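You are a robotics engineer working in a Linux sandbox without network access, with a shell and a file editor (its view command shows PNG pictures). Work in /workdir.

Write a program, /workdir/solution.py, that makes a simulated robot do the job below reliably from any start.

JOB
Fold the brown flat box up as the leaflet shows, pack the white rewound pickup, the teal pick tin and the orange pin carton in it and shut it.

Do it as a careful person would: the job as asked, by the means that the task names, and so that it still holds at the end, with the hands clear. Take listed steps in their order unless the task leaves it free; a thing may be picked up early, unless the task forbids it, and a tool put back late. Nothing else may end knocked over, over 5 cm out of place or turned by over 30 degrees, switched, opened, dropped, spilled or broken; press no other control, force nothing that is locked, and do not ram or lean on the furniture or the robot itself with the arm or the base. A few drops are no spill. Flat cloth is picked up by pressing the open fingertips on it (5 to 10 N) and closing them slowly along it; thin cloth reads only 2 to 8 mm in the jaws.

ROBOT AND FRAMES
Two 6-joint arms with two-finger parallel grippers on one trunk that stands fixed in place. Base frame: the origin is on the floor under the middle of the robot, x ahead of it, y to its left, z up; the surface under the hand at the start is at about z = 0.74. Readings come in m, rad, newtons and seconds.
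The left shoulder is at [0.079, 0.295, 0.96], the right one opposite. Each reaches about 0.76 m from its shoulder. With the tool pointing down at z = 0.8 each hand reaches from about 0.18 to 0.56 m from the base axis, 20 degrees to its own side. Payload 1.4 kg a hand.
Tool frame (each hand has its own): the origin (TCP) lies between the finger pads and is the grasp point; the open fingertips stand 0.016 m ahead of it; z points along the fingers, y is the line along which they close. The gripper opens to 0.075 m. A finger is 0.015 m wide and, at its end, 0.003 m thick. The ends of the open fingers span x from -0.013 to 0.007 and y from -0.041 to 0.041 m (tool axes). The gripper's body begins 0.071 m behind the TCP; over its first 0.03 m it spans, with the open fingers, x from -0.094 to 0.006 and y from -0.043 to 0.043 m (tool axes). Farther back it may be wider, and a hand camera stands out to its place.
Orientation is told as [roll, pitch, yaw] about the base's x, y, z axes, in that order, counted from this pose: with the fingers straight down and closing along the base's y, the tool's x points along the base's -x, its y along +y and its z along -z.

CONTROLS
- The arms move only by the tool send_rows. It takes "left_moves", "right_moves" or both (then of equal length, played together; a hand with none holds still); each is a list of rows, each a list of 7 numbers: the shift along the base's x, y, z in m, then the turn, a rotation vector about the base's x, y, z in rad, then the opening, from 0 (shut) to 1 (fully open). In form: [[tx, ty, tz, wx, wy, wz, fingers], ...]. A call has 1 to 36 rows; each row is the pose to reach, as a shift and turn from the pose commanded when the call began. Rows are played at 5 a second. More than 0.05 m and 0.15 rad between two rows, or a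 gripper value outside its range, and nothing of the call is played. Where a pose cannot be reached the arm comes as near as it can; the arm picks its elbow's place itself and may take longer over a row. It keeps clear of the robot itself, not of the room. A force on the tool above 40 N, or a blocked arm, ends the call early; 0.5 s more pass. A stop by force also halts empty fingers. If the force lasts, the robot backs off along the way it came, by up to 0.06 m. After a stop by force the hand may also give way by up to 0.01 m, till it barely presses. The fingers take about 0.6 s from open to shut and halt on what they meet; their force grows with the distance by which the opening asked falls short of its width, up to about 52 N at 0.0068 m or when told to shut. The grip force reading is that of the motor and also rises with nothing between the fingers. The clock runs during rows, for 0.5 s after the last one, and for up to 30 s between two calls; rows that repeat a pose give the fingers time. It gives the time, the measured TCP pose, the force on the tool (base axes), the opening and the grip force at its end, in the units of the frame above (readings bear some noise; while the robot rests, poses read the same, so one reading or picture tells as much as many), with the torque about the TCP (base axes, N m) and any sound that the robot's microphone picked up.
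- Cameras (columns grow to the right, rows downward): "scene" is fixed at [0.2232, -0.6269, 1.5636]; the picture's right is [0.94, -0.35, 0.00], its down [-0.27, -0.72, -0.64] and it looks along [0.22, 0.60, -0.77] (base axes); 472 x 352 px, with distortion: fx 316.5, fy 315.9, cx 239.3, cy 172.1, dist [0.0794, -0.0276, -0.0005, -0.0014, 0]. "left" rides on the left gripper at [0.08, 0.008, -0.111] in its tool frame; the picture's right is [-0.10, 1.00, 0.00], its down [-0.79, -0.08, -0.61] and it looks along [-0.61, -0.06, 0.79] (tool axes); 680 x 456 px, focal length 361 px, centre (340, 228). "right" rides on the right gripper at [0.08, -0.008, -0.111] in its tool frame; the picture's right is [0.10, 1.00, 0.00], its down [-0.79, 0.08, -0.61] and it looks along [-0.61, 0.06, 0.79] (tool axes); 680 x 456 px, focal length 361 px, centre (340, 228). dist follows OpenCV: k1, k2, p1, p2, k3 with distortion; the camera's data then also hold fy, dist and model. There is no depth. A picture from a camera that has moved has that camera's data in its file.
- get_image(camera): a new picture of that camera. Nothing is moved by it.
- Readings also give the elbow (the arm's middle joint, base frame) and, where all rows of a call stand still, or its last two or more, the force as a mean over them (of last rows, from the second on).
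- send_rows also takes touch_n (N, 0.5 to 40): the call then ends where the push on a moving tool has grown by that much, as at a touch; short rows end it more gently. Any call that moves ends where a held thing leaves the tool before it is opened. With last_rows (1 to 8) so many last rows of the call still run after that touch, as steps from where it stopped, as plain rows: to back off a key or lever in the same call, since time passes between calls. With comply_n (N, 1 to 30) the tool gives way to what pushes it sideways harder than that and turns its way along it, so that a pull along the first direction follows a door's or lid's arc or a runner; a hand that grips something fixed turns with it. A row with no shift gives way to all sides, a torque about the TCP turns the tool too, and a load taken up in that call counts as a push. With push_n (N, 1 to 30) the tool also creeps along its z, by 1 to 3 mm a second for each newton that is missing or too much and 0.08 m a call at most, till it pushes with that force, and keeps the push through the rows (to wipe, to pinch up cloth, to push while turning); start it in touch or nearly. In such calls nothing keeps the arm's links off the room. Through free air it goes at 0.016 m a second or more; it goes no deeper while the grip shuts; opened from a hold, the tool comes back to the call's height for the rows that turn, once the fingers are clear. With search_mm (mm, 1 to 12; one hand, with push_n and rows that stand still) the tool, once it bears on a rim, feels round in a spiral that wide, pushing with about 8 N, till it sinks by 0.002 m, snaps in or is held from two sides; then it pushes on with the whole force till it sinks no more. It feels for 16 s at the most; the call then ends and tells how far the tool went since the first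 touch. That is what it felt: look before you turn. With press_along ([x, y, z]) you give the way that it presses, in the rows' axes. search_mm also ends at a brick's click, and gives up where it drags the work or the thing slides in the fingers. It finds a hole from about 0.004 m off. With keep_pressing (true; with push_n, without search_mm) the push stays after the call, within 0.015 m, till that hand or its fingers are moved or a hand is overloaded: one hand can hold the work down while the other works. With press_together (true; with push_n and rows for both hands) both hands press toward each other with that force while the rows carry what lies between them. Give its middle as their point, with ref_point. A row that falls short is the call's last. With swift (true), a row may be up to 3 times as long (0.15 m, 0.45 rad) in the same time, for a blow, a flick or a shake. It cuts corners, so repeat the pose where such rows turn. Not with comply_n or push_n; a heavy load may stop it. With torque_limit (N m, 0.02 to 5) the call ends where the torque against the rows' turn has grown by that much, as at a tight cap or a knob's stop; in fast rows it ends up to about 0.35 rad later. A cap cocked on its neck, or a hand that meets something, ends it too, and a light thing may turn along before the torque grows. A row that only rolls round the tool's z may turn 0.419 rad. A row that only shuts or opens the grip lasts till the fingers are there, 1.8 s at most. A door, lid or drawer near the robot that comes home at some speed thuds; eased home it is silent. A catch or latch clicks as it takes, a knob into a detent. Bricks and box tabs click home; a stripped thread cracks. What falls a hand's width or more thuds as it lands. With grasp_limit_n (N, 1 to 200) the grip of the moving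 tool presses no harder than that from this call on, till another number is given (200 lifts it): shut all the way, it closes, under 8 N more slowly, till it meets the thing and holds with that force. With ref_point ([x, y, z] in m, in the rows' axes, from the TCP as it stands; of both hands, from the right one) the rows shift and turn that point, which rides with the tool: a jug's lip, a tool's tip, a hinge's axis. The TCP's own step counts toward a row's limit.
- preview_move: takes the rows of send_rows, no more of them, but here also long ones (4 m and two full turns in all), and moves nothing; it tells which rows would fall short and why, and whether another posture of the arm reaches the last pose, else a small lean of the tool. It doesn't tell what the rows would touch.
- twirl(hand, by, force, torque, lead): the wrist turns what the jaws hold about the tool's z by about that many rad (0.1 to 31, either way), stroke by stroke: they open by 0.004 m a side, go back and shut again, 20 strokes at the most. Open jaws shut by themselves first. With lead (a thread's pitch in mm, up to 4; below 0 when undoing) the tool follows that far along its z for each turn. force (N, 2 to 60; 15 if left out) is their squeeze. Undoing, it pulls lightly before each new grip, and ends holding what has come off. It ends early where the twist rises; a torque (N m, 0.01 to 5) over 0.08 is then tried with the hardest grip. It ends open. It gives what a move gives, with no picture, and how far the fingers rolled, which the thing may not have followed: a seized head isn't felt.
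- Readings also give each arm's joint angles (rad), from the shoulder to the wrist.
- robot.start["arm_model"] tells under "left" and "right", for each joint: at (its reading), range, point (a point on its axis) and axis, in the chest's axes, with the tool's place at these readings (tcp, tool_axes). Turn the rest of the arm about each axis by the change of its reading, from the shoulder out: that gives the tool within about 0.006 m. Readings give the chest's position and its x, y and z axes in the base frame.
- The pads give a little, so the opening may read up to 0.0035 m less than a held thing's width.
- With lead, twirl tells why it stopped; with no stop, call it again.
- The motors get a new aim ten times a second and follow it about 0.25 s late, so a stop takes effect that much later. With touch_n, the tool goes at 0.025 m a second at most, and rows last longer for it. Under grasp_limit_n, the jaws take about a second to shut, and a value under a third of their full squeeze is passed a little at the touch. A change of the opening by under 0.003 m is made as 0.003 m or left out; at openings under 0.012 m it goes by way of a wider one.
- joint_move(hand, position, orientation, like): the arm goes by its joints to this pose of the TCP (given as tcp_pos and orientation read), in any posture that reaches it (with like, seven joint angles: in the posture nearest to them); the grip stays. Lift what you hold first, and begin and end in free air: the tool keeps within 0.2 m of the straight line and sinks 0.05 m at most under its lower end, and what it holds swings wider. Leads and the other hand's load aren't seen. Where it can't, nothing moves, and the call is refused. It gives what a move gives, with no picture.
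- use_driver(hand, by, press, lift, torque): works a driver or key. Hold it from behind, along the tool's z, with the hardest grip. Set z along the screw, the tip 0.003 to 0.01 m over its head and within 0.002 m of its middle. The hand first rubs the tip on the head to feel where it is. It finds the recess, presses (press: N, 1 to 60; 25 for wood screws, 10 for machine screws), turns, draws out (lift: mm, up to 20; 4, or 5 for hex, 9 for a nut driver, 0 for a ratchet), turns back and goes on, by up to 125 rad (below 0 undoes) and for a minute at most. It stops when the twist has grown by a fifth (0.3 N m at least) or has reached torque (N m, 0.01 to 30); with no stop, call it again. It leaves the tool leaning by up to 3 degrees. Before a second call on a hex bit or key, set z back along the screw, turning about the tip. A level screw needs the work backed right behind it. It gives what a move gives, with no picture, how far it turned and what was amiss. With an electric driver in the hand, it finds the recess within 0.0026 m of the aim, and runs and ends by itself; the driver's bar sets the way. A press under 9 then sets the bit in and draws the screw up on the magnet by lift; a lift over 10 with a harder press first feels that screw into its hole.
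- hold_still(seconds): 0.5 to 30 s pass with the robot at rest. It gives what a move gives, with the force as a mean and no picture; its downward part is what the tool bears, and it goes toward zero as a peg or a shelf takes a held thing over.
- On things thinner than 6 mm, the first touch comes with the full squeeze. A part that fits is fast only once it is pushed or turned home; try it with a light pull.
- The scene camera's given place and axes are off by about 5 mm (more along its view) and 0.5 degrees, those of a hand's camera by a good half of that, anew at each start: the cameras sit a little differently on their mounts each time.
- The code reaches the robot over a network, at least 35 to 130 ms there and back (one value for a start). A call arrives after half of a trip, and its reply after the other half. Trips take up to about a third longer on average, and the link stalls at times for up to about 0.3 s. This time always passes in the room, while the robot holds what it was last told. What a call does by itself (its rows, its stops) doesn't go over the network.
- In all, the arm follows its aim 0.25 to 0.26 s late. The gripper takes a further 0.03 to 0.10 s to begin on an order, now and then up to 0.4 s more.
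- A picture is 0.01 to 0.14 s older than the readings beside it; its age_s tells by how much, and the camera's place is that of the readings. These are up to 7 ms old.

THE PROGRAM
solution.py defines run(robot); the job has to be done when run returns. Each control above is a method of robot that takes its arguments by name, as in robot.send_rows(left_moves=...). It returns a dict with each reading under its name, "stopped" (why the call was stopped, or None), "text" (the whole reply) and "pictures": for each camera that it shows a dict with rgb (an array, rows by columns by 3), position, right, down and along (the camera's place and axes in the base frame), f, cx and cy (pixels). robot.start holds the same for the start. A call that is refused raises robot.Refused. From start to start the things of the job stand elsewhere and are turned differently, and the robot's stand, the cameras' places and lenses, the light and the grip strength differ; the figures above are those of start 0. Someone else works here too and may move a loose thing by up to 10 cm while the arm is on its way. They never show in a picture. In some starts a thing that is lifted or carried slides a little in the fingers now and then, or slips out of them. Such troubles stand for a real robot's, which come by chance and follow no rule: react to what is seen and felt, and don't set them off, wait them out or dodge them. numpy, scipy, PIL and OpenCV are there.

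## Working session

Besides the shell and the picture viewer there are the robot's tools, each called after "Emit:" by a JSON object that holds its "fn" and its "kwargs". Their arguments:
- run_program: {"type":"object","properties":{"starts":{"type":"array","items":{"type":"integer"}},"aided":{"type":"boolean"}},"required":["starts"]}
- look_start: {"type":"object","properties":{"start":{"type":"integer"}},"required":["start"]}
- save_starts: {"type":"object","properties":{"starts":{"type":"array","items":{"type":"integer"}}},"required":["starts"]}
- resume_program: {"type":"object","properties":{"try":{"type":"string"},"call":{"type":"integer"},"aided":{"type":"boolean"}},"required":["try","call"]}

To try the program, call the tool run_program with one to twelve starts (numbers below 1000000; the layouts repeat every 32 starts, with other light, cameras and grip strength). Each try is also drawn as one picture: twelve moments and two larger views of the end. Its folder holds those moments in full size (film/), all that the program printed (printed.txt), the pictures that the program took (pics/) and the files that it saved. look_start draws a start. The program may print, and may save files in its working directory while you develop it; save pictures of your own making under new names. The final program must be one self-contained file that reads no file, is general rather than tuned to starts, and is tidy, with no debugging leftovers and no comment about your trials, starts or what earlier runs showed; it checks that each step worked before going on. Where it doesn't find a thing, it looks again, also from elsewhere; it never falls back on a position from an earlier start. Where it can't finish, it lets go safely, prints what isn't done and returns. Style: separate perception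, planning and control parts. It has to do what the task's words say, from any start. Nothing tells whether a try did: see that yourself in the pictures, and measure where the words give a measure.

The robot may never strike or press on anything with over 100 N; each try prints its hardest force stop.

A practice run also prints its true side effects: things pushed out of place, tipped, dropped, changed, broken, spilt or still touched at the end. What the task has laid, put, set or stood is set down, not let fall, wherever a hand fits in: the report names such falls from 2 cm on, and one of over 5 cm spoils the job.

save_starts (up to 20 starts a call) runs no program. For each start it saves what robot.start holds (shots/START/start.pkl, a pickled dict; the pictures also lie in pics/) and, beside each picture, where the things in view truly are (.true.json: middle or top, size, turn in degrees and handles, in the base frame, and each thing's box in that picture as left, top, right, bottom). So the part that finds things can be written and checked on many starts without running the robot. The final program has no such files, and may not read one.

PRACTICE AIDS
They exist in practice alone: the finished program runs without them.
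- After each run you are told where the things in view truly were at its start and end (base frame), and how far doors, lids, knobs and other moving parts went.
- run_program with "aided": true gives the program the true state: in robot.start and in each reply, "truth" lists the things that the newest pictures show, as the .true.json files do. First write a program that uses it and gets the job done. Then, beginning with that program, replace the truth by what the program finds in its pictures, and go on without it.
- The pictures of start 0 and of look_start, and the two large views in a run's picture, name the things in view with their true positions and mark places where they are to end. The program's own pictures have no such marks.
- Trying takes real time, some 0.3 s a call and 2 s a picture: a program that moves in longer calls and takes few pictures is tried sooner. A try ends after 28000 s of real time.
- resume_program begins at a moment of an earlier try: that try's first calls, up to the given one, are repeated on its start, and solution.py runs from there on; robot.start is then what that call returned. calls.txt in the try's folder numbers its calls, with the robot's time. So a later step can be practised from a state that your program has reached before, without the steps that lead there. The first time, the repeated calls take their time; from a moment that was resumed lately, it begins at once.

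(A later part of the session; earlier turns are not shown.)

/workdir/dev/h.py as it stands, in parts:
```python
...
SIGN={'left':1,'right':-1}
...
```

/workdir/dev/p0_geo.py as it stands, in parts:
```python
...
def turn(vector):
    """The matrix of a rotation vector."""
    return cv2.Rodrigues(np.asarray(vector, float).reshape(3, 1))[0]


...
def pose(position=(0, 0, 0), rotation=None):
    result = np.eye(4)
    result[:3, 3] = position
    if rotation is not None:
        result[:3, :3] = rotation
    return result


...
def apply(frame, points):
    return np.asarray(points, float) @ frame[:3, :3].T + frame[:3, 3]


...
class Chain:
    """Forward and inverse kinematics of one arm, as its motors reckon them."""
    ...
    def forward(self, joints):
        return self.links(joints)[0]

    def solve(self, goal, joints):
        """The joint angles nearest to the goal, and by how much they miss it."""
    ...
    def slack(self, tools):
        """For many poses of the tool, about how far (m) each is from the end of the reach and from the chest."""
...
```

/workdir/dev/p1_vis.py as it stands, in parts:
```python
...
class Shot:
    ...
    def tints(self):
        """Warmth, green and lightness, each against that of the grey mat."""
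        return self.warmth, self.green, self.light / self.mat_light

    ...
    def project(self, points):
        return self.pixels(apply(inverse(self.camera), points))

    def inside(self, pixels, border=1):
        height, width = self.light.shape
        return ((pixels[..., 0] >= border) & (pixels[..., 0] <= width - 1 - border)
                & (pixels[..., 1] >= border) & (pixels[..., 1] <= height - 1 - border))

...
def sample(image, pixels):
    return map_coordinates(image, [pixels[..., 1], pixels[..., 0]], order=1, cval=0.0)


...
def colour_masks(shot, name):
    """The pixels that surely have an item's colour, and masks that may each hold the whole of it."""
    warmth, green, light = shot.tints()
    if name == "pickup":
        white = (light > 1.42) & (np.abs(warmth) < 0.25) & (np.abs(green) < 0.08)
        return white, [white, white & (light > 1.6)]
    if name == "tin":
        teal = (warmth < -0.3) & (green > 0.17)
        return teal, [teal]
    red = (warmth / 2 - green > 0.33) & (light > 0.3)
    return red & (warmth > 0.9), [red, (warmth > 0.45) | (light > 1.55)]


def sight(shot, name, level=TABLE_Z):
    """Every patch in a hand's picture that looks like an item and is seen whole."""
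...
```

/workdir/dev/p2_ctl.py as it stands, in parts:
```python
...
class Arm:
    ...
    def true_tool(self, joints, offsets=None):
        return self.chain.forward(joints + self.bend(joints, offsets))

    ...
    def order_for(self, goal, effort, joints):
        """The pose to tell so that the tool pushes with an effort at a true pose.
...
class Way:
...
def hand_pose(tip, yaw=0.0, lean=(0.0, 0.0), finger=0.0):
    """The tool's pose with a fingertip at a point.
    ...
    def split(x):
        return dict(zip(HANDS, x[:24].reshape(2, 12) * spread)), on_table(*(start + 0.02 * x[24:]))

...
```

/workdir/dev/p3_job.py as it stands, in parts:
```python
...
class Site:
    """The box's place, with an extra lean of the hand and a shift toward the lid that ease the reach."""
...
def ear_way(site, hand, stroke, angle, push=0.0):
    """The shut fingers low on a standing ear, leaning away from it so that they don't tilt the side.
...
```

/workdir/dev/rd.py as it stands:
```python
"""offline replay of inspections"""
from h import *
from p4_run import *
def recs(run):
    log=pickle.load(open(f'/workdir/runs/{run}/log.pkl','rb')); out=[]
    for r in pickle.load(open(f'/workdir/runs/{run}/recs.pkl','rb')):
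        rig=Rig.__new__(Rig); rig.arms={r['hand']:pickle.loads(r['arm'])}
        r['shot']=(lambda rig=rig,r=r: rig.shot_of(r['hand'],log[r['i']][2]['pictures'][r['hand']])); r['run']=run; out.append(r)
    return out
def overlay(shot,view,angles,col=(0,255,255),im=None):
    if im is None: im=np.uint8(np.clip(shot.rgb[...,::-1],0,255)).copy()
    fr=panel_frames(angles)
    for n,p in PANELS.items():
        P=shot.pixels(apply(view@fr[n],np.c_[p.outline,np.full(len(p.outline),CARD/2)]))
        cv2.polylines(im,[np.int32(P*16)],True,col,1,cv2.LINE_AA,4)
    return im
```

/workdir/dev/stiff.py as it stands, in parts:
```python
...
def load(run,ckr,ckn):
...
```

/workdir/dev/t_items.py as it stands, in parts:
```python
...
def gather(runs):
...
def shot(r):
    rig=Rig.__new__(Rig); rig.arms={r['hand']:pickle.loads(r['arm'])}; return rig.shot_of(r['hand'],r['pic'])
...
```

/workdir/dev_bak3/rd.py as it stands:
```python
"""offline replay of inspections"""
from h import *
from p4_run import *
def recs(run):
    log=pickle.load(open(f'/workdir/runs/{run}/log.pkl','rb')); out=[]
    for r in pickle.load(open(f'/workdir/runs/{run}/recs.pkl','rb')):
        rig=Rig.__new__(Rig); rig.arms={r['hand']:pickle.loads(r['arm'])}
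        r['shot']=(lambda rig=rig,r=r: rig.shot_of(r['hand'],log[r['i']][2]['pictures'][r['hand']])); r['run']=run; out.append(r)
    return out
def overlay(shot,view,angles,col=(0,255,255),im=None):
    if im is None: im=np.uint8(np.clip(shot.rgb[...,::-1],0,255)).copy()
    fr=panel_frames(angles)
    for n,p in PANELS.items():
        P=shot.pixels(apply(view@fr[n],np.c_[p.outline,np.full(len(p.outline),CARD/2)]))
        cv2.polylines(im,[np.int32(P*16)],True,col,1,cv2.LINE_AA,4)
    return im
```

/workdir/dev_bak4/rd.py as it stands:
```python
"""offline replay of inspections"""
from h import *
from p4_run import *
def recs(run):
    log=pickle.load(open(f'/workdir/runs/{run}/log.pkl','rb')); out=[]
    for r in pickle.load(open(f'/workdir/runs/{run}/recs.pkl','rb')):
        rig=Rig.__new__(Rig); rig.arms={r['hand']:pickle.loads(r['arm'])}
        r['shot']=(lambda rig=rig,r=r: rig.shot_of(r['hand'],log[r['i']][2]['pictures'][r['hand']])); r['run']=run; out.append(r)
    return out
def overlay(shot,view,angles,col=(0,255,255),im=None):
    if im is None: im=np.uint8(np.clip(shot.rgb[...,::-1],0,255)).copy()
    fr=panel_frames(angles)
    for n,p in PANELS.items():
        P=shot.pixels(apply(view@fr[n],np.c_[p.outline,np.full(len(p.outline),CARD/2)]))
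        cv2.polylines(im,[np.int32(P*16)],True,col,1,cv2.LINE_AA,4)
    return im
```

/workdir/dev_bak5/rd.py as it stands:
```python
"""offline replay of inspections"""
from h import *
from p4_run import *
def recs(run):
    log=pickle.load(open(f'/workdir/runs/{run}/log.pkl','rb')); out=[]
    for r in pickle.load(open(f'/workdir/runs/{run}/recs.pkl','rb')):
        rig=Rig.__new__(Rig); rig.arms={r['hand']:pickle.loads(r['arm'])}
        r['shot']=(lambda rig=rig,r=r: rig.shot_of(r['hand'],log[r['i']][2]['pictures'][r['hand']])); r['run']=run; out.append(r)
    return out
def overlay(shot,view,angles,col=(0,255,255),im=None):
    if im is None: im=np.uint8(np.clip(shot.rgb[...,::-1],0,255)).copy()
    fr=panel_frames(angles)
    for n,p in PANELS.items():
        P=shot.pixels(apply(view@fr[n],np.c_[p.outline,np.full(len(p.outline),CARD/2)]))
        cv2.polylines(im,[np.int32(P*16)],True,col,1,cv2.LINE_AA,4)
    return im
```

```bash
cd /workdir; cat dev/h.py; cat solution.py; cat dev/build.py; cat dev/t_items.py; cat tmp/crops.py; cat tmp/short.sh; cat dev/fake.py; cp -r dev dev_bak5
```

```text
"""experiment harness"""
from p2_ctl import *
import pickle,os,time,sys
np.set_printoptions(precision=1,suppress=True,linewidth=220)
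SIGN={'left':1,'right':-1}
class Log:
    def __init__(s,robot): s.r=robot; s.start=robot.start; s.Refused=robot.Refused; s.log=[('start',{},robot.start)]; s.n=0; s.truth={}; s.eat(robot.start)
    def eat(s,o):
        s.fresh={t['name'].replace('brown flat box','').strip():t for t in o.get('truth') or []}; s.truth.update(s.fresh)
    def __getattr__(s,n):
        def f(**k):
            o=getattr(s.r,n)(**k); s.log.append((n,k,o)); s.n+=1; s.eat(o); return o
        return f
    def save(s): pickle.dump(s.log,open('log.pkl','wb'))
SHORT={'left side':'LS','right side':'RS','left front ear':'lfe','right front ear':'rfe','left back ear':'lbe','right back ear':'rbe','front wall':'FW','wall top':'top','inner wall':'IW','back wall':'BW','lid':'lid','lid flap':'flap','left lid wing':'lw','right lid wing':'rw'}
HIDE=set(); RECS=[]
def ck(rig,name,**extra):
    pickle.dump(dict(n=rig.robot.n,arms=rig.arms,extra=extra),open(f'ck_{name}.pkl','wb')); open('cks.txt','a').write(f'{name} {rig.robot.n}\n')
def restore(robot,run,name):
    d=pickle.load(open(f'/workdir/runs/{run}/ck_{name}.pkl','rb')); rig=Rig.__new__(Rig); rig.robot=robot; rig.arms=d['arms']; rig.heard=[]; rig.reply=robot.start; robot.n=d['n']
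    for a in rig.arms.values():
        if not hasattr(a,'effort'): a.effort=np.zeros(3); a.aim=a.true_tool(a.chain.solve(a.told,a.joints)[0])
    return rig,d['extra']
def rep(rig,B,tag='',hands=HANDS):
    f=rig.robot.fresh; s=f'[{rig.robot.n}] {tag}: '+' '.join(f"{v}={f[k]['now']:.0f}" for k,v in SHORT.items() if k in f and abs(f[k]['now'])>.5 and v not in HIDE)
    if '' in f: b=f['']; s+=f" box{(np.array(b['centre'])*1000).round().astype(int).tolist()} {b['yaw']:.0f} t{b['tilt']}"
    for h in hands:
        a=rig.arms[h]; s+=f" |{h[0]} tip{(apply(inverse(B)@a.tool,TIP)*1000).round(1).tolist()} P{(a.push@B[:3,:3]).round(1).tolist()} w{a.width*1000:.0f}"
    if rig.reply['stopped']: s+=' STOP '+rig.reply['stopped']
    if rig.heard: s+=' '+str(rig.heard); rig.heard=[]
    print(s)
def park(h): return hand_pose((.27,SIGN[h]*.33,.96),-SIGN[h]*.3)
def views(h,c):
    s=SIGN[h]
    return [hand_pose((c[0]-.03,c[1]+s*.10,.89),-s*.9,(0,s*.15)),hand_pose((c[0]-.07,c[1]+s*.03,.92),0),hand_pose((c[0]-.06,c[1]+s*.03,.87),-s*.3,(-.35,0)),hand_pose((c[0]-.04,c[1]-s*.04,.87),s*.7,(0,s*.3))]
def hp(B,tip,yaw=0,lean=(0,0),finger=0):
    """box frame, mm & degrees; yaw 0 = slanted edge toward lid"""
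    return B@hand_pose(np.array(tip)*MM,(yaw+90)*DEG,np.array(lean)*DEG,finger*MM)
def W(B,tip,yaw=0,lean=(0,0),f=(0,0,0),w=0,finger=0):
    return Way(hp(B,tip,yaw,lean,finger),None if w is None else w*MM,B[:3,:3]@np.array(f,float))
def main(go):
    def run(robot):
        robot=Log(robot); out=sys.stdout; sys.stdout=open('log.txt','w',buffering=1)
        try: go(robot)
        except (GiveUp,Setback) as e: print('GIVEUP',e)
        finally:
            robot.save(); sys.stdout=out; print(open('log.txt').read().splitlines()[-1][:150])
    return run
NAMES={'left side':'left side','right side':'right side','left front ear':'left front ear','right front ear':'right front ear','left back ear':'left back ear','right back ear':'right back ear','front':'front wall','top':'wall top','inner':'inner wall','back':'back wall','lid':'lid','flap':'lid flap','left wing':'left lid wing','right wing':'right lid wing'}
def true_angles(robot): return {k:robot.truth[v]['now']*DEG for k,v in NAMES.items() if v in robot.truth}
def refit(rig,h,B,angles,loose,spread=(.02,.02,.04,.005,.005,.002)):
    s=rig.look(h); f=BoxFit(s,B,{k:v*DEG for k,v in angles.items()},np.array(spread),{k:v*DEG for k,v in loose.items()},spans=(20,14,9,6,4,3))
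    t=rig.robot.truth['']; Bn=on_table(*f.box[:2,3],yaw_of(f.box))
    print(f'  fit n{f.count} s{f.share:.2f}',(f.box[:3,3]*1000).round(1),round(yaw_of(f.box)/DEG,1),'true',t['centre'],t['yaw'],{k:round(f.angles[k]/DEG) for k in loose})
    return Bn,f
def devjob(robot,run=None,name=None):
    import p4_run
    class J(p4_run.Job):
        def note(s,tag,*hands): rep(s.rig,s.box,f"{s.rig.reply.get('time',0):.0f}s {tag}",hands)
        def ck(s,name): ck(s.rig,name,B=s.box,state={k:v for k,v in s.__dict__.items() if k!='rig'})
        def record(s,step,loose,doubts,fit):
            r=s.rig.robot; tr={k:round(v/DEG) for k,v in true_angles(r).items()}; t=r.truth.get('')
            RECS.append(dict(i=len(r.log)-1,step=step,box=s.box,angles=dict(s.angles),loose=loose,doubts=doubts,truth=tr,tbox=t and truebox(r),hand=fit.shot.hand,arm=pickle.dumps(s.rig.arms[fit.shot.hand])))
            pickle.dump(RECS,open('recs.pkl','wb'))
            off=(apply(inverse(s.box),fit.box[:3,3])/MM).round(1).tolist()
            print(f'  [{r.n}] fit {step} {fit.shot.hand[0]} n{fit.count} s{fit.share:.2f} d{off} {wrap(yaw_of(fit.box)-yaw_of(s.box))/DEG:.1f}',
                  ' '.join(f"{SHORT[NAMES[k]]}{'?' if k in doubts else ''}={fit.angles[k]/DEG:.0f}/{tr.get(k)}" for k in dict.fromkeys([*doubts,*loose]) if k in doubts or abs(fit.angles[k]/DEG-tr.get(k,0))>5))
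    j=J(robot)
    if run:
        j.rig,e=restore(robot,run,name); j.__dict__.update(e.get('state',{})); j.box=e['B']
    return j

def truebox(robot):
    t=robot.truth['']; return on_table(t['centre'][0],t['centre'][1],t['yaw']*DEG)

FRONT_DONE={'left side':90,'right side':90,'left front ear':90,'right front ear':90,'left back ear':84,'right back ear':84,'front':89.5,'top':81,'inner':98}

def logged_shots(run,ckname='cal'):
    log=pickle.load(open(f'/workdir/runs/{run}/log.pkl','rb')); d=pickle.load(open(f'/workdir/runs/{run}/ck_{ckname}.pkl','rb'))
    rig=Rig.__new__(Rig); rig.arms=d['arms']; rig.heard=[]; out=[]
    for n,k,o in log[1:]:
        if n=='get_image':
            if k['camera']!='scene': out.append(rig.shot_of(k['camera'],o['pictures'][k['camera']]))
        elif 'left_tcp_pos' in o: rig.take(o)
    return rig,out,d['extra']['B']
import sys; sys.path.insert(0,'/workdir/dev')
from h import *
import p4_run
p4_run.ATTEMPTS=4
@main
def run(robot):
    j=devjob(robot); j.begin(); j.ck('s0')
    while j.stages: j.next_stage()
    j.finish(); j.note('end')
    print('DONE')
"""concatenate the parts into one self-contained file"""
import re,sys
out=sys.argv[1] if len(sys.argv)>1 else '/workdir/solution.py'
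parts=[]
for n in ('p0_geo','p1_vis','p2_ctl','p3_job','p4_run'):
    lines=[l.rstrip('\n') for l in open(f'/workdir/dev/{n}.py') if '# DEV' not in l]
    parts.append('\n'.join(lines).strip('\n'))
text='\n\n\n'.join(parts)+'\n'
text=re.sub(r'\n{3,}(    )',r'\n\n\1',text)
text=re.sub(r'\n{4,}','\n\n\n',text)
open(out,'w').write(text)
compile(text,out,'exec')
print(len(text.splitlines()),'lines')
"""detection rate of items in logged hand pictures"""
from rd import *
import glob
FULL={'pickup':'white rewound pickup','tin':'teal pick tin','carton':'orange pin carton'}
CACHE='/workdir/tmp/itemshots.pkl'
def gather(runs):
    out=[]
    for run in runs:
        log=pickle.load(open(run+'/log.pkl','rb')); d=pickle.load(open(run+'/ck_s0.pkl','rb')); rig=Rig.__new__(Rig); rig.arms=d['arms']; rig.heard=[]
        for i,(n,k,o) in enumerate(log[1:],1):
            if n=='get_image' and k['camera']!='scene':
                h=k['camera']; tr={t['name']:t for t in o.get('truth') or []}
                out.append(dict(run=run[-11:],i=i,hand=h,arm=pickle.dumps(rig.arms[h]),pic=o['pictures'][h],truth={n:tr[f] for n,f in FULL.items() if f in tr},box=tr.get('brown flat box')))
            elif 'left_tcp_pos' in o: rig.take(o)
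    return out
def shot(r):
    rig=Rig.__new__(Rig); rig.arms={r['hand']:pickle.loads(r['arm'])}; return rig.shot_of(r['hand'],r['pic'])
if __name__=='__main__':
    part,parts=int(sys.argv[1]),int(sys.argv[2]); stats=Counter(); crops=[]; errs={n:[] for n in FULL}
    for run in sorted(glob.glob('/workdir/runs/08[01]_*')+glob.glob('/workdir/runs/08[2-9]_*/ck_s0.pkl')*0)[part::parts]:
        if run.endswith('080_start46'): continue
        for r in gather([run]):
            s=shot(r)
            for n in FULL:
                t=r['truth'].get(n); inbox=t is not None and t['foot_top_z'][0]>.742
                found=sight(s,n,TABLE_Z+CARD*inbox)
                false=[g for g in found if (t is None or np.linalg.norm(g.pose[:2,3]-t['centre'][:2])>.025) and g.pose[0,3]<.8 and abs(g.pose[1,3])<.5]
                if false: stats[n,'false']+=1; print('false',r['run'],r['i'],n,(false[0].pose[:2,3]*1000).round(),t and t['centre'])
                if t is None: continue
                P=pose((*t['centre'][:2],TABLE_Z+CARD*inbox),turn(t['yaw']*DEG*Z)); px=s.project(apply(P,ITEMS[n].coloured*[1.25,1.25,1]))
                if not s.inside(px,12).all() or sample(s.hidden,px).any() or np.linalg.norm(P[:3,3]-s.camera[:3,3])>.36 or (inbox and r['i']>len(r['run'])*0+1e9): continue
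                good=[g for g in found if g not in false]; stats[n,inbox,bool(good)]+=1
                if not good:
                    c=np.int32(px.mean(0)); im=cv2.copyMakeBorder(np.uint8(s.rgb[...,::-1]),70,70,70,70,0)[c[1]:c[1]+140,c[0]:c[0]+140].copy()
                    cv2.putText(im,f"{r['run'][2:3]}{r['run'][-2:]} {r['i']} {n[0]}",(2,12),0,.45,(0,255,255)); crops.append(im)
    print(sorted(stats.items(),key=str)); pickle.dump(crops,open(f'/workdir/tmp/crops{part}.pkl','wb'))
import pickle,cv2,numpy as np
c=sum([pickle.load(open(f'/workdir/tmp/crops{i}.pkl','rb')) for i in (0,1)],[])[:84]; print(len(c))
while len(c)%12: c.append(c[0]*0)
cv2.imwrite('/workdir/tmp/m.png',np.vstack([np.hstack(c[i:i+12]) for i in range(0,len(c),12)]))
#!/bin/bash
# usage: short.sh run pattern
f=/workdir/runs/$1/log.txt; [ -f $f ] || f=/workdir/runs/$1/printed.txt
sed -E 's/ (LS|RS)=(89|9[0-3]) / /g; s/ (LS|RS)=(89|9[0-3]) / /g; s/ (lfe|rfe|lbe|rbe)=(8[0-9]|90)\b//g; s/ box\[[^]]*\] -?[0-9]+ t0//' $f | grep -E "${2:-.}" | cut -c1-${3:-170}
"""offline robot that tracks its aims perfectly; checks reach and clearances"""
from synth import *
import p4_run
class FakeRig(Rig):
    def __init__(s,start):
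        s.arms={h:Arm(start,h) for h in HANDS}; s.heard=[]; s.t=0; s.worst={}; s.reply={'stopped':None}; s.job=None
        for a in s.arms.values(): a.aim=a.tool
    def wait(s,seconds=.5): s.t+=seconds
    def look(s,c): return None
    def settle(s): pass
    def send(s,orders,grip):
        n=len(next(iter(orders.values()))); s.t+=n*.2+.7; j=s.job
        if grip==22: s.heard=['click click']
        if j: lay=j.layout; bp=box_points(j.angles,4); tree=cKDTree(apply(j.box,bp))
        for i in range(n):
            for h,o in orders.items():
                a=s.arms[h]; told,way=o[i]
                if np.linalg.norm(told[:3,3]-a.told[:3,3])>.05: s.worst['ROW']=-1
                if np.linalg.norm(turn_vector(told[:3,:3]@a.told[:3,:3].T))>.15: s.worst['TURN']=-1
                a.joints=a.order_for(way.pose,way.effort,a.joints)[1]; a.told=told; a.aim=way.pose; a.grip=way.width/OPENING; a.effort=way.effort; a.width=way.width if grip!=18 else s.job.w
                s.low(h[0]+'sl',a.chain.slack(way.pose)*1000+8)
                if j:
                    P=hand_points(a.width); s.low(h[0]+'room',lay.room(way.pose[None],P)[0]*1000+6)
                    s.low(h[0]+'body',tree.query(apply(way.pose,P[P[:,2]<-.045]),distance_upper_bound=.03)[0].min()*1000)
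            P={h:apply(a.aim,hand_points(a.grip*OPENING)) for h,a in s.arms.items()}
            s.low('hands',cKDTree(P['left']).query(P['right'],distance_upper_bound=.03)[0].min()*1000)
        return None,n-1
    def low(s,k,v): s.worst[k]=min(s.worst.get(k,99),v)
def fakejob(k):
    st=pickle.load(open(f'/workdir/shots/{k}/start.pkl','rb')); lay,B=synth(k)
    class J(p4_run.Job):
        def __init__(s): s.rig=FakeRig(st); s.chains=lay.chains; s.box=B; s.angles={}; s.lines=[]; s.table=lay.table; s.items={n:tpose(L[k][f]) for n,f in FULL.items()}; s.packed={}; s.latched=False; s.tries=Counter(); s.stages=[]
        def survey(s): s.rig.move(**{h:[parked(h)] for h in HANDS}); s.rig.worst={}; s.rig.t=40; s.rig.job=s
        def inspect(s,hand,step,doubts=None): s.rig.fly({hand:box_view(s.chains[hand],hand,s.box,p4_run.VIEWS[step])}); s.note('view '+step,hand)
        def spot_in_box(s,name,shot): s.packed[name]=inverse(s.box)@s.items.pop(name)
        def plan_packing(s,name): r=super().plan_packing(name); s.w=r[2]; return r
        def touch_mat(s,site,hand): return site,0.
        def withdraw(s): raise GiveUp('setback '+s.out.getvalue().splitlines()[-1])
        def spot(s,*a): return True
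        def ck(s,n): s.note(n); s.lines.append('\n   '+n) if s.lines and s.lines[-1][0]!='\n' else 0
        def carry(s,goal,hand): s.lines.append(f'>{hand[0]}{fmt(goal)}'); super().carry(goal,hand)
        def note(s,tag,*h):
            bad={k:round(v) for k,v in s.rig.worst.items() if v<8}; s.rig.worst={}
            if tag in('picked','over','lifted','turned','down') or tag[:5]=='drawn': bad={k:v for k,v in bad.items() if k[1:] not in('room','body')}
            if bad: s.lines.append(f'{tag}/{h[0][0] if h else ""}{bad}'.replace("'",''))
    return J()
if __name__=='__main__':
    import io,contextlib
    p4_run.sight=lambda *a:[]
    for k in map(int,sys.argv[1:]):
        j=fakejob(k)
        j.out=io.StringIO()
        with contextlib.redirect_stdout(j.out):
            try:
                j.begin()
                while j.stages: j.next_stage()
            except GiveUp as e: j.lines.append(f'GIVEUP {e} at {j.stages[0]}')
        print(k,round(j.rig.t),' '.join(l for l in j.lines if l[0]!='\n'),flush=True)
```

```bash
cd /workdir; cat > tmp/tinv.py <<'E'
import sys; sys.path.insert(0,'/workdir/dev')
from t_items import *
rows=[]
for run in sorted(glob.glob('/workdir/runs/081_*')):
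    for r in gather([run]):
        t=r['truth'].get('tin')
        if t is None: continue
        s=shot(r); inbox=t['foot_top_z'][0]>.742
        P=pose((*t['centre'][:2],TABLE_Z+CARD*inbox),turn(t['yaw']*DEG*Z)); px=s.project(apply(P,ITEMS['tin'].coloured*[1.25,1.25,1]))
        if not s.inside(px,12).all() or sample(s.hidden,px).any() or np.linalg.norm(P[:3,3]-s.camera[:3,3])>.36: continue
        c=np.int32(s.project(apply(P,[0,0,.016]))); w,g,l=[im[c[1]-6:c[1]+7,c[0]-6:c[0]+7].mean() for im in s.tints()]
        if w>-.4 or g<.22: print(run[-2:],r['i'],inbox,'%.2f %.2f %.2f'%(w,g,l),bool(sight(s,'tin',TABLE_Z+CARD*inbox)))
E
cd dev; OMP_NUM_THREADS=1 python3 ../tmp/tinv.py | head -70
```

```text
34 192 False -0.09 0.06 1.50 True
34 205 False -0.11 0.06 1.39 True
34 248 False -0.07 0.04 1.42 True
34 257 True -0.07 0.03 1.83 False
34 260 True 0.15 0.03 1.82 True
39 214 False -0.15 0.08 1.48 True
39 226 True 0.03 0.08 1.43 True
43 252 False -0.21 0.11 1.61 True
43 261 True 0.01 0.07 1.77 False
43 264 True 0.08 0.06 1.57 True
44 238 False 0.03 0.07 1.33 False
44 245 False 0.05 0.08 1.41 True
44 249 False 0.02 0.07 1.33 False
44 256 False 0.04 0.08 1.39 True
44 260 False 0.03 0.07 1.35 False
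44 267 False 0.04 0.08 1.38 True
44 271 False 0.02 0.08 1.33 False
44 278 False 0.04 0.08 1.38 True
45 16 False 0.06 0.06 1.78 True
45 26 False 0.09 0.06 1.55 True
45 238 False 0.10 0.06 1.44 True
45 247 True 0.11 0.05 1.85 False
45 250 True 0.11 0.05 1.55 True
46 240 False 0.12 0.04 1.43 True
46 249 True -0.04 0.04 1.82 True
48 26 False 0.05 0.07 1.73 False
49 218 False 0.00 -0.00 0.87 True
49 230 True 0.01 0.15 0.65 True
50 16 False 0.02 0.05 1.77 True
50 26 False 0.06 0.07 1.53 True
50 227 False 0.12 0.05 1.56 True
50 236 True 0.04 0.06 1.96 True
52 7 False -0.33 0.19 1.40 True
52 22 False -0.40 0.20 1.30 True
```

```bash
cd /workdir; cat > tmp/tinv2.py <<'E'
import sys; sys.path.insert(0,'/workdir/dev')
from t_items import *
want={'34':[257],'43':[261],'44':[238,245],'45':[247],'48':[26],'50':[236]}
ims=[]; keep=[]
for k,idx in want.items():
    for r in gather([f'/workdir/runs/081_start{k}']):
        if r['i'] not in idx: continue
        t=r['truth']['tin']; s=shot(r); keep.append(r)
        P=pose((*t['centre'][:2],TABLE_Z),turn(t['yaw']*DEG*Z)); c=np.int32(s.project(apply(P,[0,0,.016])))
        def crop(im): return cv2.copyMakeBorder(im,100,100,100,100,0)[c[1]+20:c[1]+180,c[0]+20:c[0]+180]
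        w,g,l=s.tints(); gray=lambda v:np.dstack([np.uint8(np.clip(v,0,255))]*3)
        ims.append(np.vstack([crop(np.uint8(s.rgb[...,::-1])),crop(gray(128-w*250)),crop(gray(64+g*800))]))
pickle.dump(keep,open('/workdir/tmp/tins.pkl','wb'))
cv2.imwrite('/workdir/tmp/m.png',np.hstack(ims))
E
cd dev; OMP_NUM_THREADS=1 python3 ../tmp/tinv2.py
```

```text
(no output)
```

View /workdir/tmp/m.png

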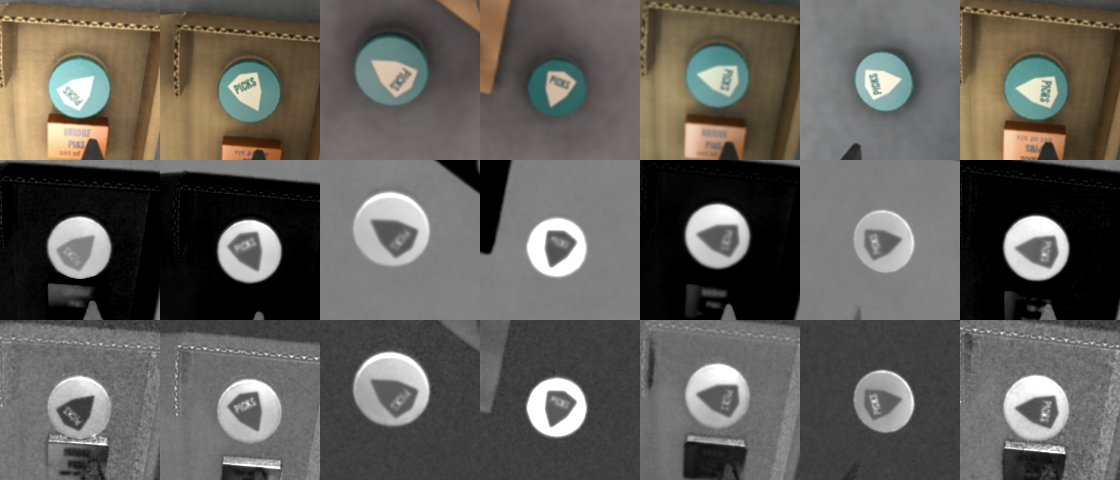

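```bash
cd /workdir; python3 - <<'E'
s=open('dev/p1_vis.py').read()
s=s.replace("""        teal = (warmth < -0.3) & (green > 0.17)
        return teal, [teal]
""","""        teal = (warmth < -0.18) & (green > 0.1)
        return teal, [(warmth < -0.3) & (green > 0.17), teal, (warmth < -0.09) & (green > 0.05)]
""")
open('dev/p1_vis.py','w').write(s)
E
cd dev; (OMP_NUM_THREADS=1 python3 t_items.py 0 2 > ../tmp/i0.txt &  OMP_NUM_THREADS=1 python3 t_items.py 1 2 > ../tmp/i1.txt; wait); grep -v start49 ../tmp/i0.txt ../tmp/i1.txt | cut -c1-400; python3 ../tmp/crops.py
```

```text
../tmp/i0.txt:[(('carton', 'false'), 9), (('carton', False, True), 17), (('carton', True, False), 9), (('carton', True, True), 14), (('pickup', 'false'), 4), (('pickup', False, False), 2), (('pickup', False, True), 12), (('pickup', True, False), 6), (('pickup', True, True), 12), (('tin', 'false'), 11), (('tin', False, False), 1), (('tin', False, True), 14), (('tin', True, True), 12)]
../tmp/i1.txt:false 081_start48 18 pickup [606. 480.] [0.575, 0.123, 0.749]
../tmp/i1.txt:[(('carton', False, True), 9), (('carton', True, False), 5), (('carton', True, True), 16), (('pickup', 'false'), 1), (('pickup', False, True), 12), (('pickup', True, False), 5), (('pickup', True, True), 10), (('tin', False, True), 19), (('tin', True, True), 6)]
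28
```

View /workdir/tmp/m.png

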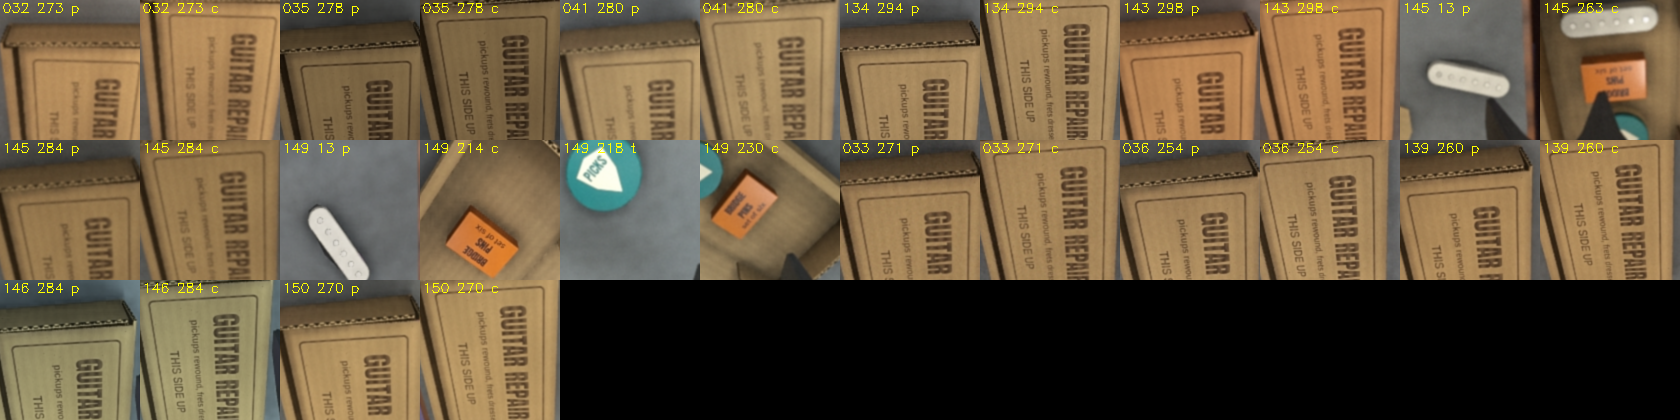

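```bash
cd /workdir; cat > tmp/oor.py <<'E'
import sys; sys.path.insert(0,'/workdir/dev')
from h import *
import glob
np.set_printoptions(precision=3)
for run in sys.argv[1:]:
    log=pickle.load(open(f'/workdir/runs/{run}/log.pkl','rb')); st=log[0][2]
    chains={h:Chain(st,h) for h in HANDS}; n=0
    for i,(name,k,o) in enumerate(log):
        if 'out of reach' in o.get('text',''):
            print(run,i,[l for l in o['text'].splitlines() if 'out of reach' in l])
            for h in HANDS:
                if h+'_moves' in k:
                    R=Rotation.from_euler('xyz',o[h+'_orientation']).as_matrix()@TOOL_DOWN; T=pose(o[h+'_tcp_pos'],R)
                    print('  ',h,len(k[h+'_moves']),T[:3,3],'ori',o[h+'_orientation'],'slack',chains[h].slack(T),o[h+'_joint angles'])
            n+=1
            if n>=2: break
E
cd dev; python3 ../tmp/oor.py 081_start52 081_start56 081_start49; ls /workdir/tmp | tr '\n' ' '; grep -l preview /workdir/tmp/*.py /workdir/dev/*.py
```

```text
081_start52 82 ["left hand out of reach, approached as far as the arm can: row 25 (row 25: the arm would meet the robot's body; short by 0.005 m and 0.035 rad)"]
   left 36 [0.252 0.191 0.771] ori [0.419, -0.476, -2.252] slack 0.005247870899551643 [0.264, 0.051, 0.0, 2.864, -0.017, 0.991, -1.812]
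081_start52 95 ["left hand out of reach, approached as far as the arm can: row 25 (row 25: the arm would meet the robot's body; short by 0.009 m and 0.07 rad)"]
   left 36 [0.251 0.194 0.771] ori [0.405, -0.503, -2.248] slack 0.00588730884139356 [0.229, 0.065, 0.0, 2.848, 0.03, 0.963, -1.852]
081_start56 74 ["left hand out of reach, approached as far as the arm can: row 25 (row 25: the arm would meet the robot's body; short by 0.004 m and 0.035 rad)"]
   left 36 [0.252 0.164 0.768] ori [0.393, -0.454, -2.351] slack 0.005600639456406473 [0.408, 0.112, 0.0, 2.805, -0.024, 1.028, -1.78]
081_start56 87 ["left hand out of reach, approached as far as the arm can: row 25 (row 25: the arm would meet the robot's body; short by 0.004 m and 0.035 rad)"]
   left 36 [0.252 0.163 0.767] ori [0.396, -0.456, -2.361] slack 0.005743442926343961 [0.405, 0.119, 0.0, 2.803, -0.023, 1.023, -1.796]
081_start49 249 ["left hand out of reach, approached as far as the arm can: row 4 (row 4: the arm would meet the robot's body; short by 0.022 m and 0.0 rad)"]
   left 4 [0.242 0.171 0.796] ori [-0.122, -0.199, -2.526] slack 0.018209356320241107 [0.686, 0.209, 0.0, 2.393, 0.712, 1.414, -1.866]
081_start49 262 ["left hand out of reach, approached as far as the arm can: row 4 (row 4: the arm would meet the robot's body; short by 0.013 m and 0.0 rad)"]
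   left 4 [0.243 0.17  0.794] ori [-0.115, -0.206, -2.529] slack 0.018661986560798066 [0.681, 0.213, 0.0, 2.393, 0.707, 1.407, -1.873]
a.png a.txt a0.png a1.png a2.png a3.png am.pkl am0.py am1.py b.txt b1.py body.pkl body.png body.py body2.py body3.py body4.py built.py c.txt c1.py c46.py clr.py col2.py crops.py crops0.pkl crops1.pkl d.txt ease.py f.png f1.py f1.txt f2.py f2.txt fing.py fits.pkl fits2.pkl hold1.py hold2.py i0.txt i1.txt ik.py it.py it2.py k.npz l0.png layouts.pkl m.png m2.png m_scene0.png m_scene1.png mf.py offsets.pkl oor.py pk.py pl.py r2.py read_before.txt s0.png sc12.png sc20.png sc30.png sc4.png sc5.png sc8.png sh2.sh short.sh sol_full.py tins.pkl tinv.py tinv2.py top0.png top1.png top2.py tr.py v1.py v2.py w42.py w43.py wing1.py x.txt 
```

```bash
cd /workdir; cat tmp/body.py; echo ------; cat tmp/body4.py; grep -rl preview runs/*/*.py 2>/dev/null | head; ls runs | tail -30 | tr '\n' ' '; python3 - <<'E'
import pickle,numpy as np
d=pickle.load(open('/workdir/tmp/body.pkl','rb')); print(type(d),len(d)); print(d[0] if isinstance(d,list) else d.keys())
E
```

```text
import sys; sys.path.insert(0,'/workdir/dev')
from h import *
from scipy.optimize import minimize
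np.set_printoptions(precision=3)
st=pickle.load(open('/workdir/shots/0/start.pkl','rb')); ch=Chain(st,'left')
T=[];J=[];bad=[];why={}
for k in range(4):
    for P,t in pickle.load(open(f'/workdir/runs/058_start{k}/prev.pkl','rb')):
        m=re.search(r'row 1: ([^;]*);',t); w=m[1] if m else 'ok'; why[w]=why.get(w,0)+1
        if w=='ok' or 'body' in w: T.append(P[0][0]); J.append(P[0][1]); bad.append(w!='ok')
T=np.array(T);bad=np.array(bad);print(why)
sl=ch.slack(T); print('old model: bad with slack>0',np.sort(sl[bad])[-8:],' ok with slack<0',(sl[~bad]<0).sum())
L=[ch.links(j) for j in J]; pts=np.array([l[1] for l in L])
import matplotlib; matplotlib.use('Agg'); import matplotlib.pyplot as plt
fig,ax=plt.subplots(2,4,figsize=(16,8))
cand={'cam':(0.08,0,-.111),'j6_-100':(-.044,0,-.084),'j6_-166':(-.044,0,-.166),'rail+':(-.044,.05,-.08),'tip':(0,0,.016),'heel':(-.09,0,-.06),'j5':(-.044,0,-.24)}
for a,(n,p) in zip(ax.flat,cand.items()):
    q=np.array([apply(t,p) for t in T]); a.scatter(q[~bad,1],q[~bad,0],s=5,c='g'); a.scatter(q[bad,1],q[bad,0],s=5,c='r'); a.set_title(n)
plt.tight_layout();plt.savefig('/workdir/tmp/f.png',dpi=80)
pickle.dump((T,np.array(J),bad),open('/workdir/tmp/body.pkl','wb'))
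------
import sys; sys.path.insert(0,'/workdir/dev')
from h import *
from scipy.optimize import minimize
np.set_printoptions(precision=3,suppress=True)
T,J,bad=pickle.load(open('/workdir/tmp/body.pkl','rb'))
def pt(p): return T[:,:3,:3]@np.array(p)+T[:,:3,3]
def corner(q,a,b,r):
    d=np.c_[q[:,0]-a,q[:,2]-b]; return np.linalg.norm(np.maximum(d,0),axis=1)+np.minimum(d.max(1),0)-r
def terms(v):
    cam=pt((v[0],0,v[1])); body=pt((-.044,0,v[2]))
    sh=lambda q:np.linalg.norm(q[:,:2]-[.06,.3],axis=1)
    return np.array([corner(cam,v[3],v[4],v[5]),corner(body,v[3],v[4],v[6]),sh(cam)-v[7]+v[9]*np.maximum(cam[:,2]-.93,0),sh(body)-v[8]])
v0=np.array([.08,-.111,-.084,.15,.82,.04,.07,.08,.13,0.])
def loss(v,s=.002):
    m=terms(v).min(0)/s*np.where(bad,-1,1); return np.sum(np.minimum(np.logaddexp(0,-m),4+.1*np.logaddexp(0,-m)))+np.sum(((v-v0)/np.r_[[.03]*9,1])**2)
v=v0
for s in(.008,.004,.002,.0015): v=minimize(loss,v,args=(s,),method='Powell').x
t=terms(v); m=t.min(0); print(v,'wrong bad',(m[bad]>0).sum(),'wrong ok',(m[~bad]<0).sum(),np.bincount(t.argmin(0)[bad]))
print(np.sort(m[bad])[-15:],np.sort(m[~bad])[:15])
for i in np.where(bad&(m>.003))[0]: print(m[i].round(3),'cam',pt((.08,0,-.111))[i],'body',pt((-.044,0,-.084))[i],J[i])
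runs/005_start0/solution.py
runs/021_start23/solution.py
runs/058_start0/solution.py
runs/058_start1/solution.py
runs/058_start2/solution.py
runs/058_start3/solution.py
077_start23 078_start32 078_start35 078_start36 078_start37 078_start38 078_start40 078_start41 078_start42 079_start41 080_start32 080_start33 080_start35 080_start36 080_start41 080_start42 080_start46 080_start52 081_start34 081_start39 081_start43 081_start44 081_start45 081_start46 081_start47 081_start48 081_start49 081_start50 081_start52 081_start56 <class 'tuple'> 3Traceback (most recent call last):
  File "<stdin>", line 2, in <module>
AttributeError: 'tuple' object has no attribute 'keys'
```

```bash
cd /workdir; cat runs/081_start52/cks.txt | tr '\n' ' '; cat runs/081_start56/cks.txt | tr '\n' ' '; cat > tmp/oor2.py <<'E'
import sys; sys.path.insert(0,'/workdir/dev')
from h import *
from p3_job import *
import glob
np.set_printoptions(precision=1)
def terms(ch,tools):
    across, fingers, place = tools[..., :3, 0], tools[..., :3, 2], tools[..., :3, 3]
    camera, body = place + 0.08 * across - 0.118 * fingers, place - 0.044 * across - 0.078 * fingers
    m=[]
    for point, a, b in ((camera, 0.043, 0.1), (body, 0.065, 0.125)):
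        beyond = point[..., ::2] - ch.BEAM_CORNER
        m += [np.linalg.norm(np.maximum(beyond, 0), axis=-1) + np.minimum(beyond.max(-1), 0) - a, np.linalg.norm(point[..., :2] - ch.points[0, :2], axis=-1) - b]
    return np.array(m)*1000
for run in ('081_start52','081_start56'):
    name=[l.split()[0] for l in open(f'/workdir/runs/{run}/cks.txt') if l.startswith('ears')][0]
    d=pickle.load(open(f'/workdir/runs/{run}/ck_{name}.pkl','rb')); a=d['arms']['left']; B=d['extra']['B']
    site=Site(B,(0,7,0)); j=np.array([0.264, 0.051, 2.864, -0.017, 0.991, -1.812])
    for ang,p in ((2,0),(12,1.4),(26,1.4),(40,1.4)):
        w=ear_way(site,'left','front second',ang,p); told,_,miss=a.order_for(w.pose,w.effort,j)
        print(run,ang,'true',terms(a.chain,w.pose),'told',terms(a.chain,told),miss)
for run in sorted(glob.glob('/workdir/runs/081_*')):
    d=pickle.load(open(f'{run}/ck_s0.pkl','rb')); s=run[-2:]
    for h,a in d['arms'].items():
        sg=SIGN[h]; out=[]
        for x,y,yaw,lean in ((.25,.17,0,(0,0)),(.25,.17,-2.3,(.3,.3)),(.25,.05,-1.5,(0,.3)),(.25,.25,0,(.3,0))):
            P=hand_pose((x,sg*y,.75),sg*yaw,(lean[0],sg*lean[1])); j=a.chain.solve(P,a.chain.home)[0]
            q=np.array([-.044,0,-.078]); out.append((apply(a.true_tool(j),q)-apply(a.chain.forward(j),q))*1000)
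        print(s,h[0],*out)
E
cd dev; python3 ../tmp/oor2.py
```

```text
s0 27 side10_0 30 side9_0 54 ears8_0 78 ears8_1 91 ears8_2 104 ears8_3 117 s0 27 side10_0 30 side9_0 54 ears8_0 70 ears8_1 83 ears8_2 96 ears8_3 109 081_start52 2 true [ 88.1 129.9   2.1  54.4] told [ 93.  134.3   7.6  60.7] 7.5910571647109614e-06
081_start52 12 true [ 79.1 119.7  -5.7  54.5] told [ 87.2 127.3   2.5  64. ] 1.73896844647231e-06
081_start52 26 true [ 74.3 112.3 -10.2  64.2] told [ 82.2 120.6  -1.3  75.6] 7.592104304822354e-07
081_start52 40 true [ 81.  116.9  -6.2  82.9] told [ 87.2 124.8   2.2  95.2] 6.087812324326456e-06
081_start56 2 true [108.7 148.6  14.9  80.1] told [108.5 148.6  10.2  77.1] 3.6516067455204934e-06
081_start56 12 true [ 98.9 139.3   6.   80.6] told [102.3 143.3   4.   81. ] 3.640984118898187e-08
081_start56 26 true [ 92.5 133.5  -0.1  90.5] told [ 96.8 139.1  -0.9  92.5] 5.563469690943948e-06
081_start56 40 true [ 97.  139.6   2.5 109.1] told [101.3 145.6   2.  111.8] 2.3355529495549287e-05
34 l [1.9 1.7 1.7] [2.3 1.3 0.8] [1.5 2.2 1. ] [2.9 1.9 1.2]
34 r [3.3 0.9 0.9] [4.4 1.5 2. ] [2.2 0.3 0.4] [4.9 0.  0.5]
39 l [0.1 7.7 1. ] [1.4 5.7 2.6] [ 3.9  9.3 -0.3] [-0.5  6.9  2. ]
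39 r [2.4 5.7 1.2] [3.1 5.2 1.2] [-1.7  4.9  1.2] [ 5.5  4.8 -0. ]
43 l [0.2 1.3 2. ] [ 0.2  1.8 -0.3] [-1.2  1.8  0.1] [1.4 1.1 1.8]
43 r [0.5 1.2 0.7] [1.9 1.8 2.6] [-0.4 -0.5  0.2] [2.5 1.2 0.8]
44 l [7.7 1.6 1.2] [8.2 1.  0.1] [7.2 0.3 1.1] [ 8.1  3.7 -0.5]
44 r [7.3 3.2 1.8] [8.1 3.4 1.7] [4.9 3.8 3.1] [ 9.4  0.9 -0.3]
45 l [ 4.6 -5.6  2.9] [ 5.1 -5.1  2.2] [ 0.4 -5.6  3.6] [ 7.7 -4.   1.3]
45 r [ 2.9 -2.6  1. ] [ 3.3 -2.2  0.2] [ 2.9 -2.7 -0.2] [ 3.4 -3.2  0.6]
46 l [0.3 0.1 0.3] [ 1.4 -0.6  1.8] [-0.2  1.6 -0.7] [ 1.8 -0.1  0.6]
46 r [ 0.2 -0.9  0.6] [ 0.6 -0.7  0.1] [-0.7 -1.9 -0.8] [ 1.4 -0.6  0.4]
47 l [14.5 -3.9  3.8] [14.8 -3.7  1.5] [10.9 -7.2  5.6] [16.2  0.8  0.1]
47 r [12.4  2.5 -0.5] [13.7  3.4  1. ] [10.9  4.2  1.3] [13.7 -1.4 -3.4]
48 l [-0.6  5.7 -0.2] [0.2 4.6 0.2] [ 1.5  7.1 -2.2] [-0.7  4.9  0.5]
48 r [2.5 2.7 2. ] [2.9 2.4 1.2] [-0.4  2.4  1.3] [4.7 2.  1.2]
49 l [ 13.8 -25.4   4.3] [ 14.2 -22.1   2.1] [ -1.4 -27.6   7.9] [ 22.1 -19.5  -1.6]
49 r [  5.4 -17.2   0.8] [  6.3 -14.1   0.6] [ 13.8 -16.6  -0.9] [  1.5 -17.7   1.4]
50 l [4.2 1.1 1.6] [4.8 0.7 1. ] [3.5 0.9 0.7] [5.1 2.2 0.9]
50 r [4.8 3.3 1.1] [5.7 3.5 1.7] [2.2 3.2 1.2] [ 7.   1.9 -0.1]
52 l [-4.9  6.4 -0.4] [-4.3  5.5 -0.3] [-2.8  8.9 -3.1] [-4.9  4.1  1. ]
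52 r [-4.6 -2.3 -1.2] [-3.6 -1.6  0.3] [-4.1 -5.2 -3.2] [-3.4 -0.4 -0.1]
56 l [4.  2.3 0.9] [4.7 1.6 0.7] [4.2 2.3 0.1] [4.6 3.2 0.2]
56 r [2.4 1.8 0.6] [3.1 2.  0.8] [0.5 1.1 0.7] [ 4.3  1.2 -0.4]
```

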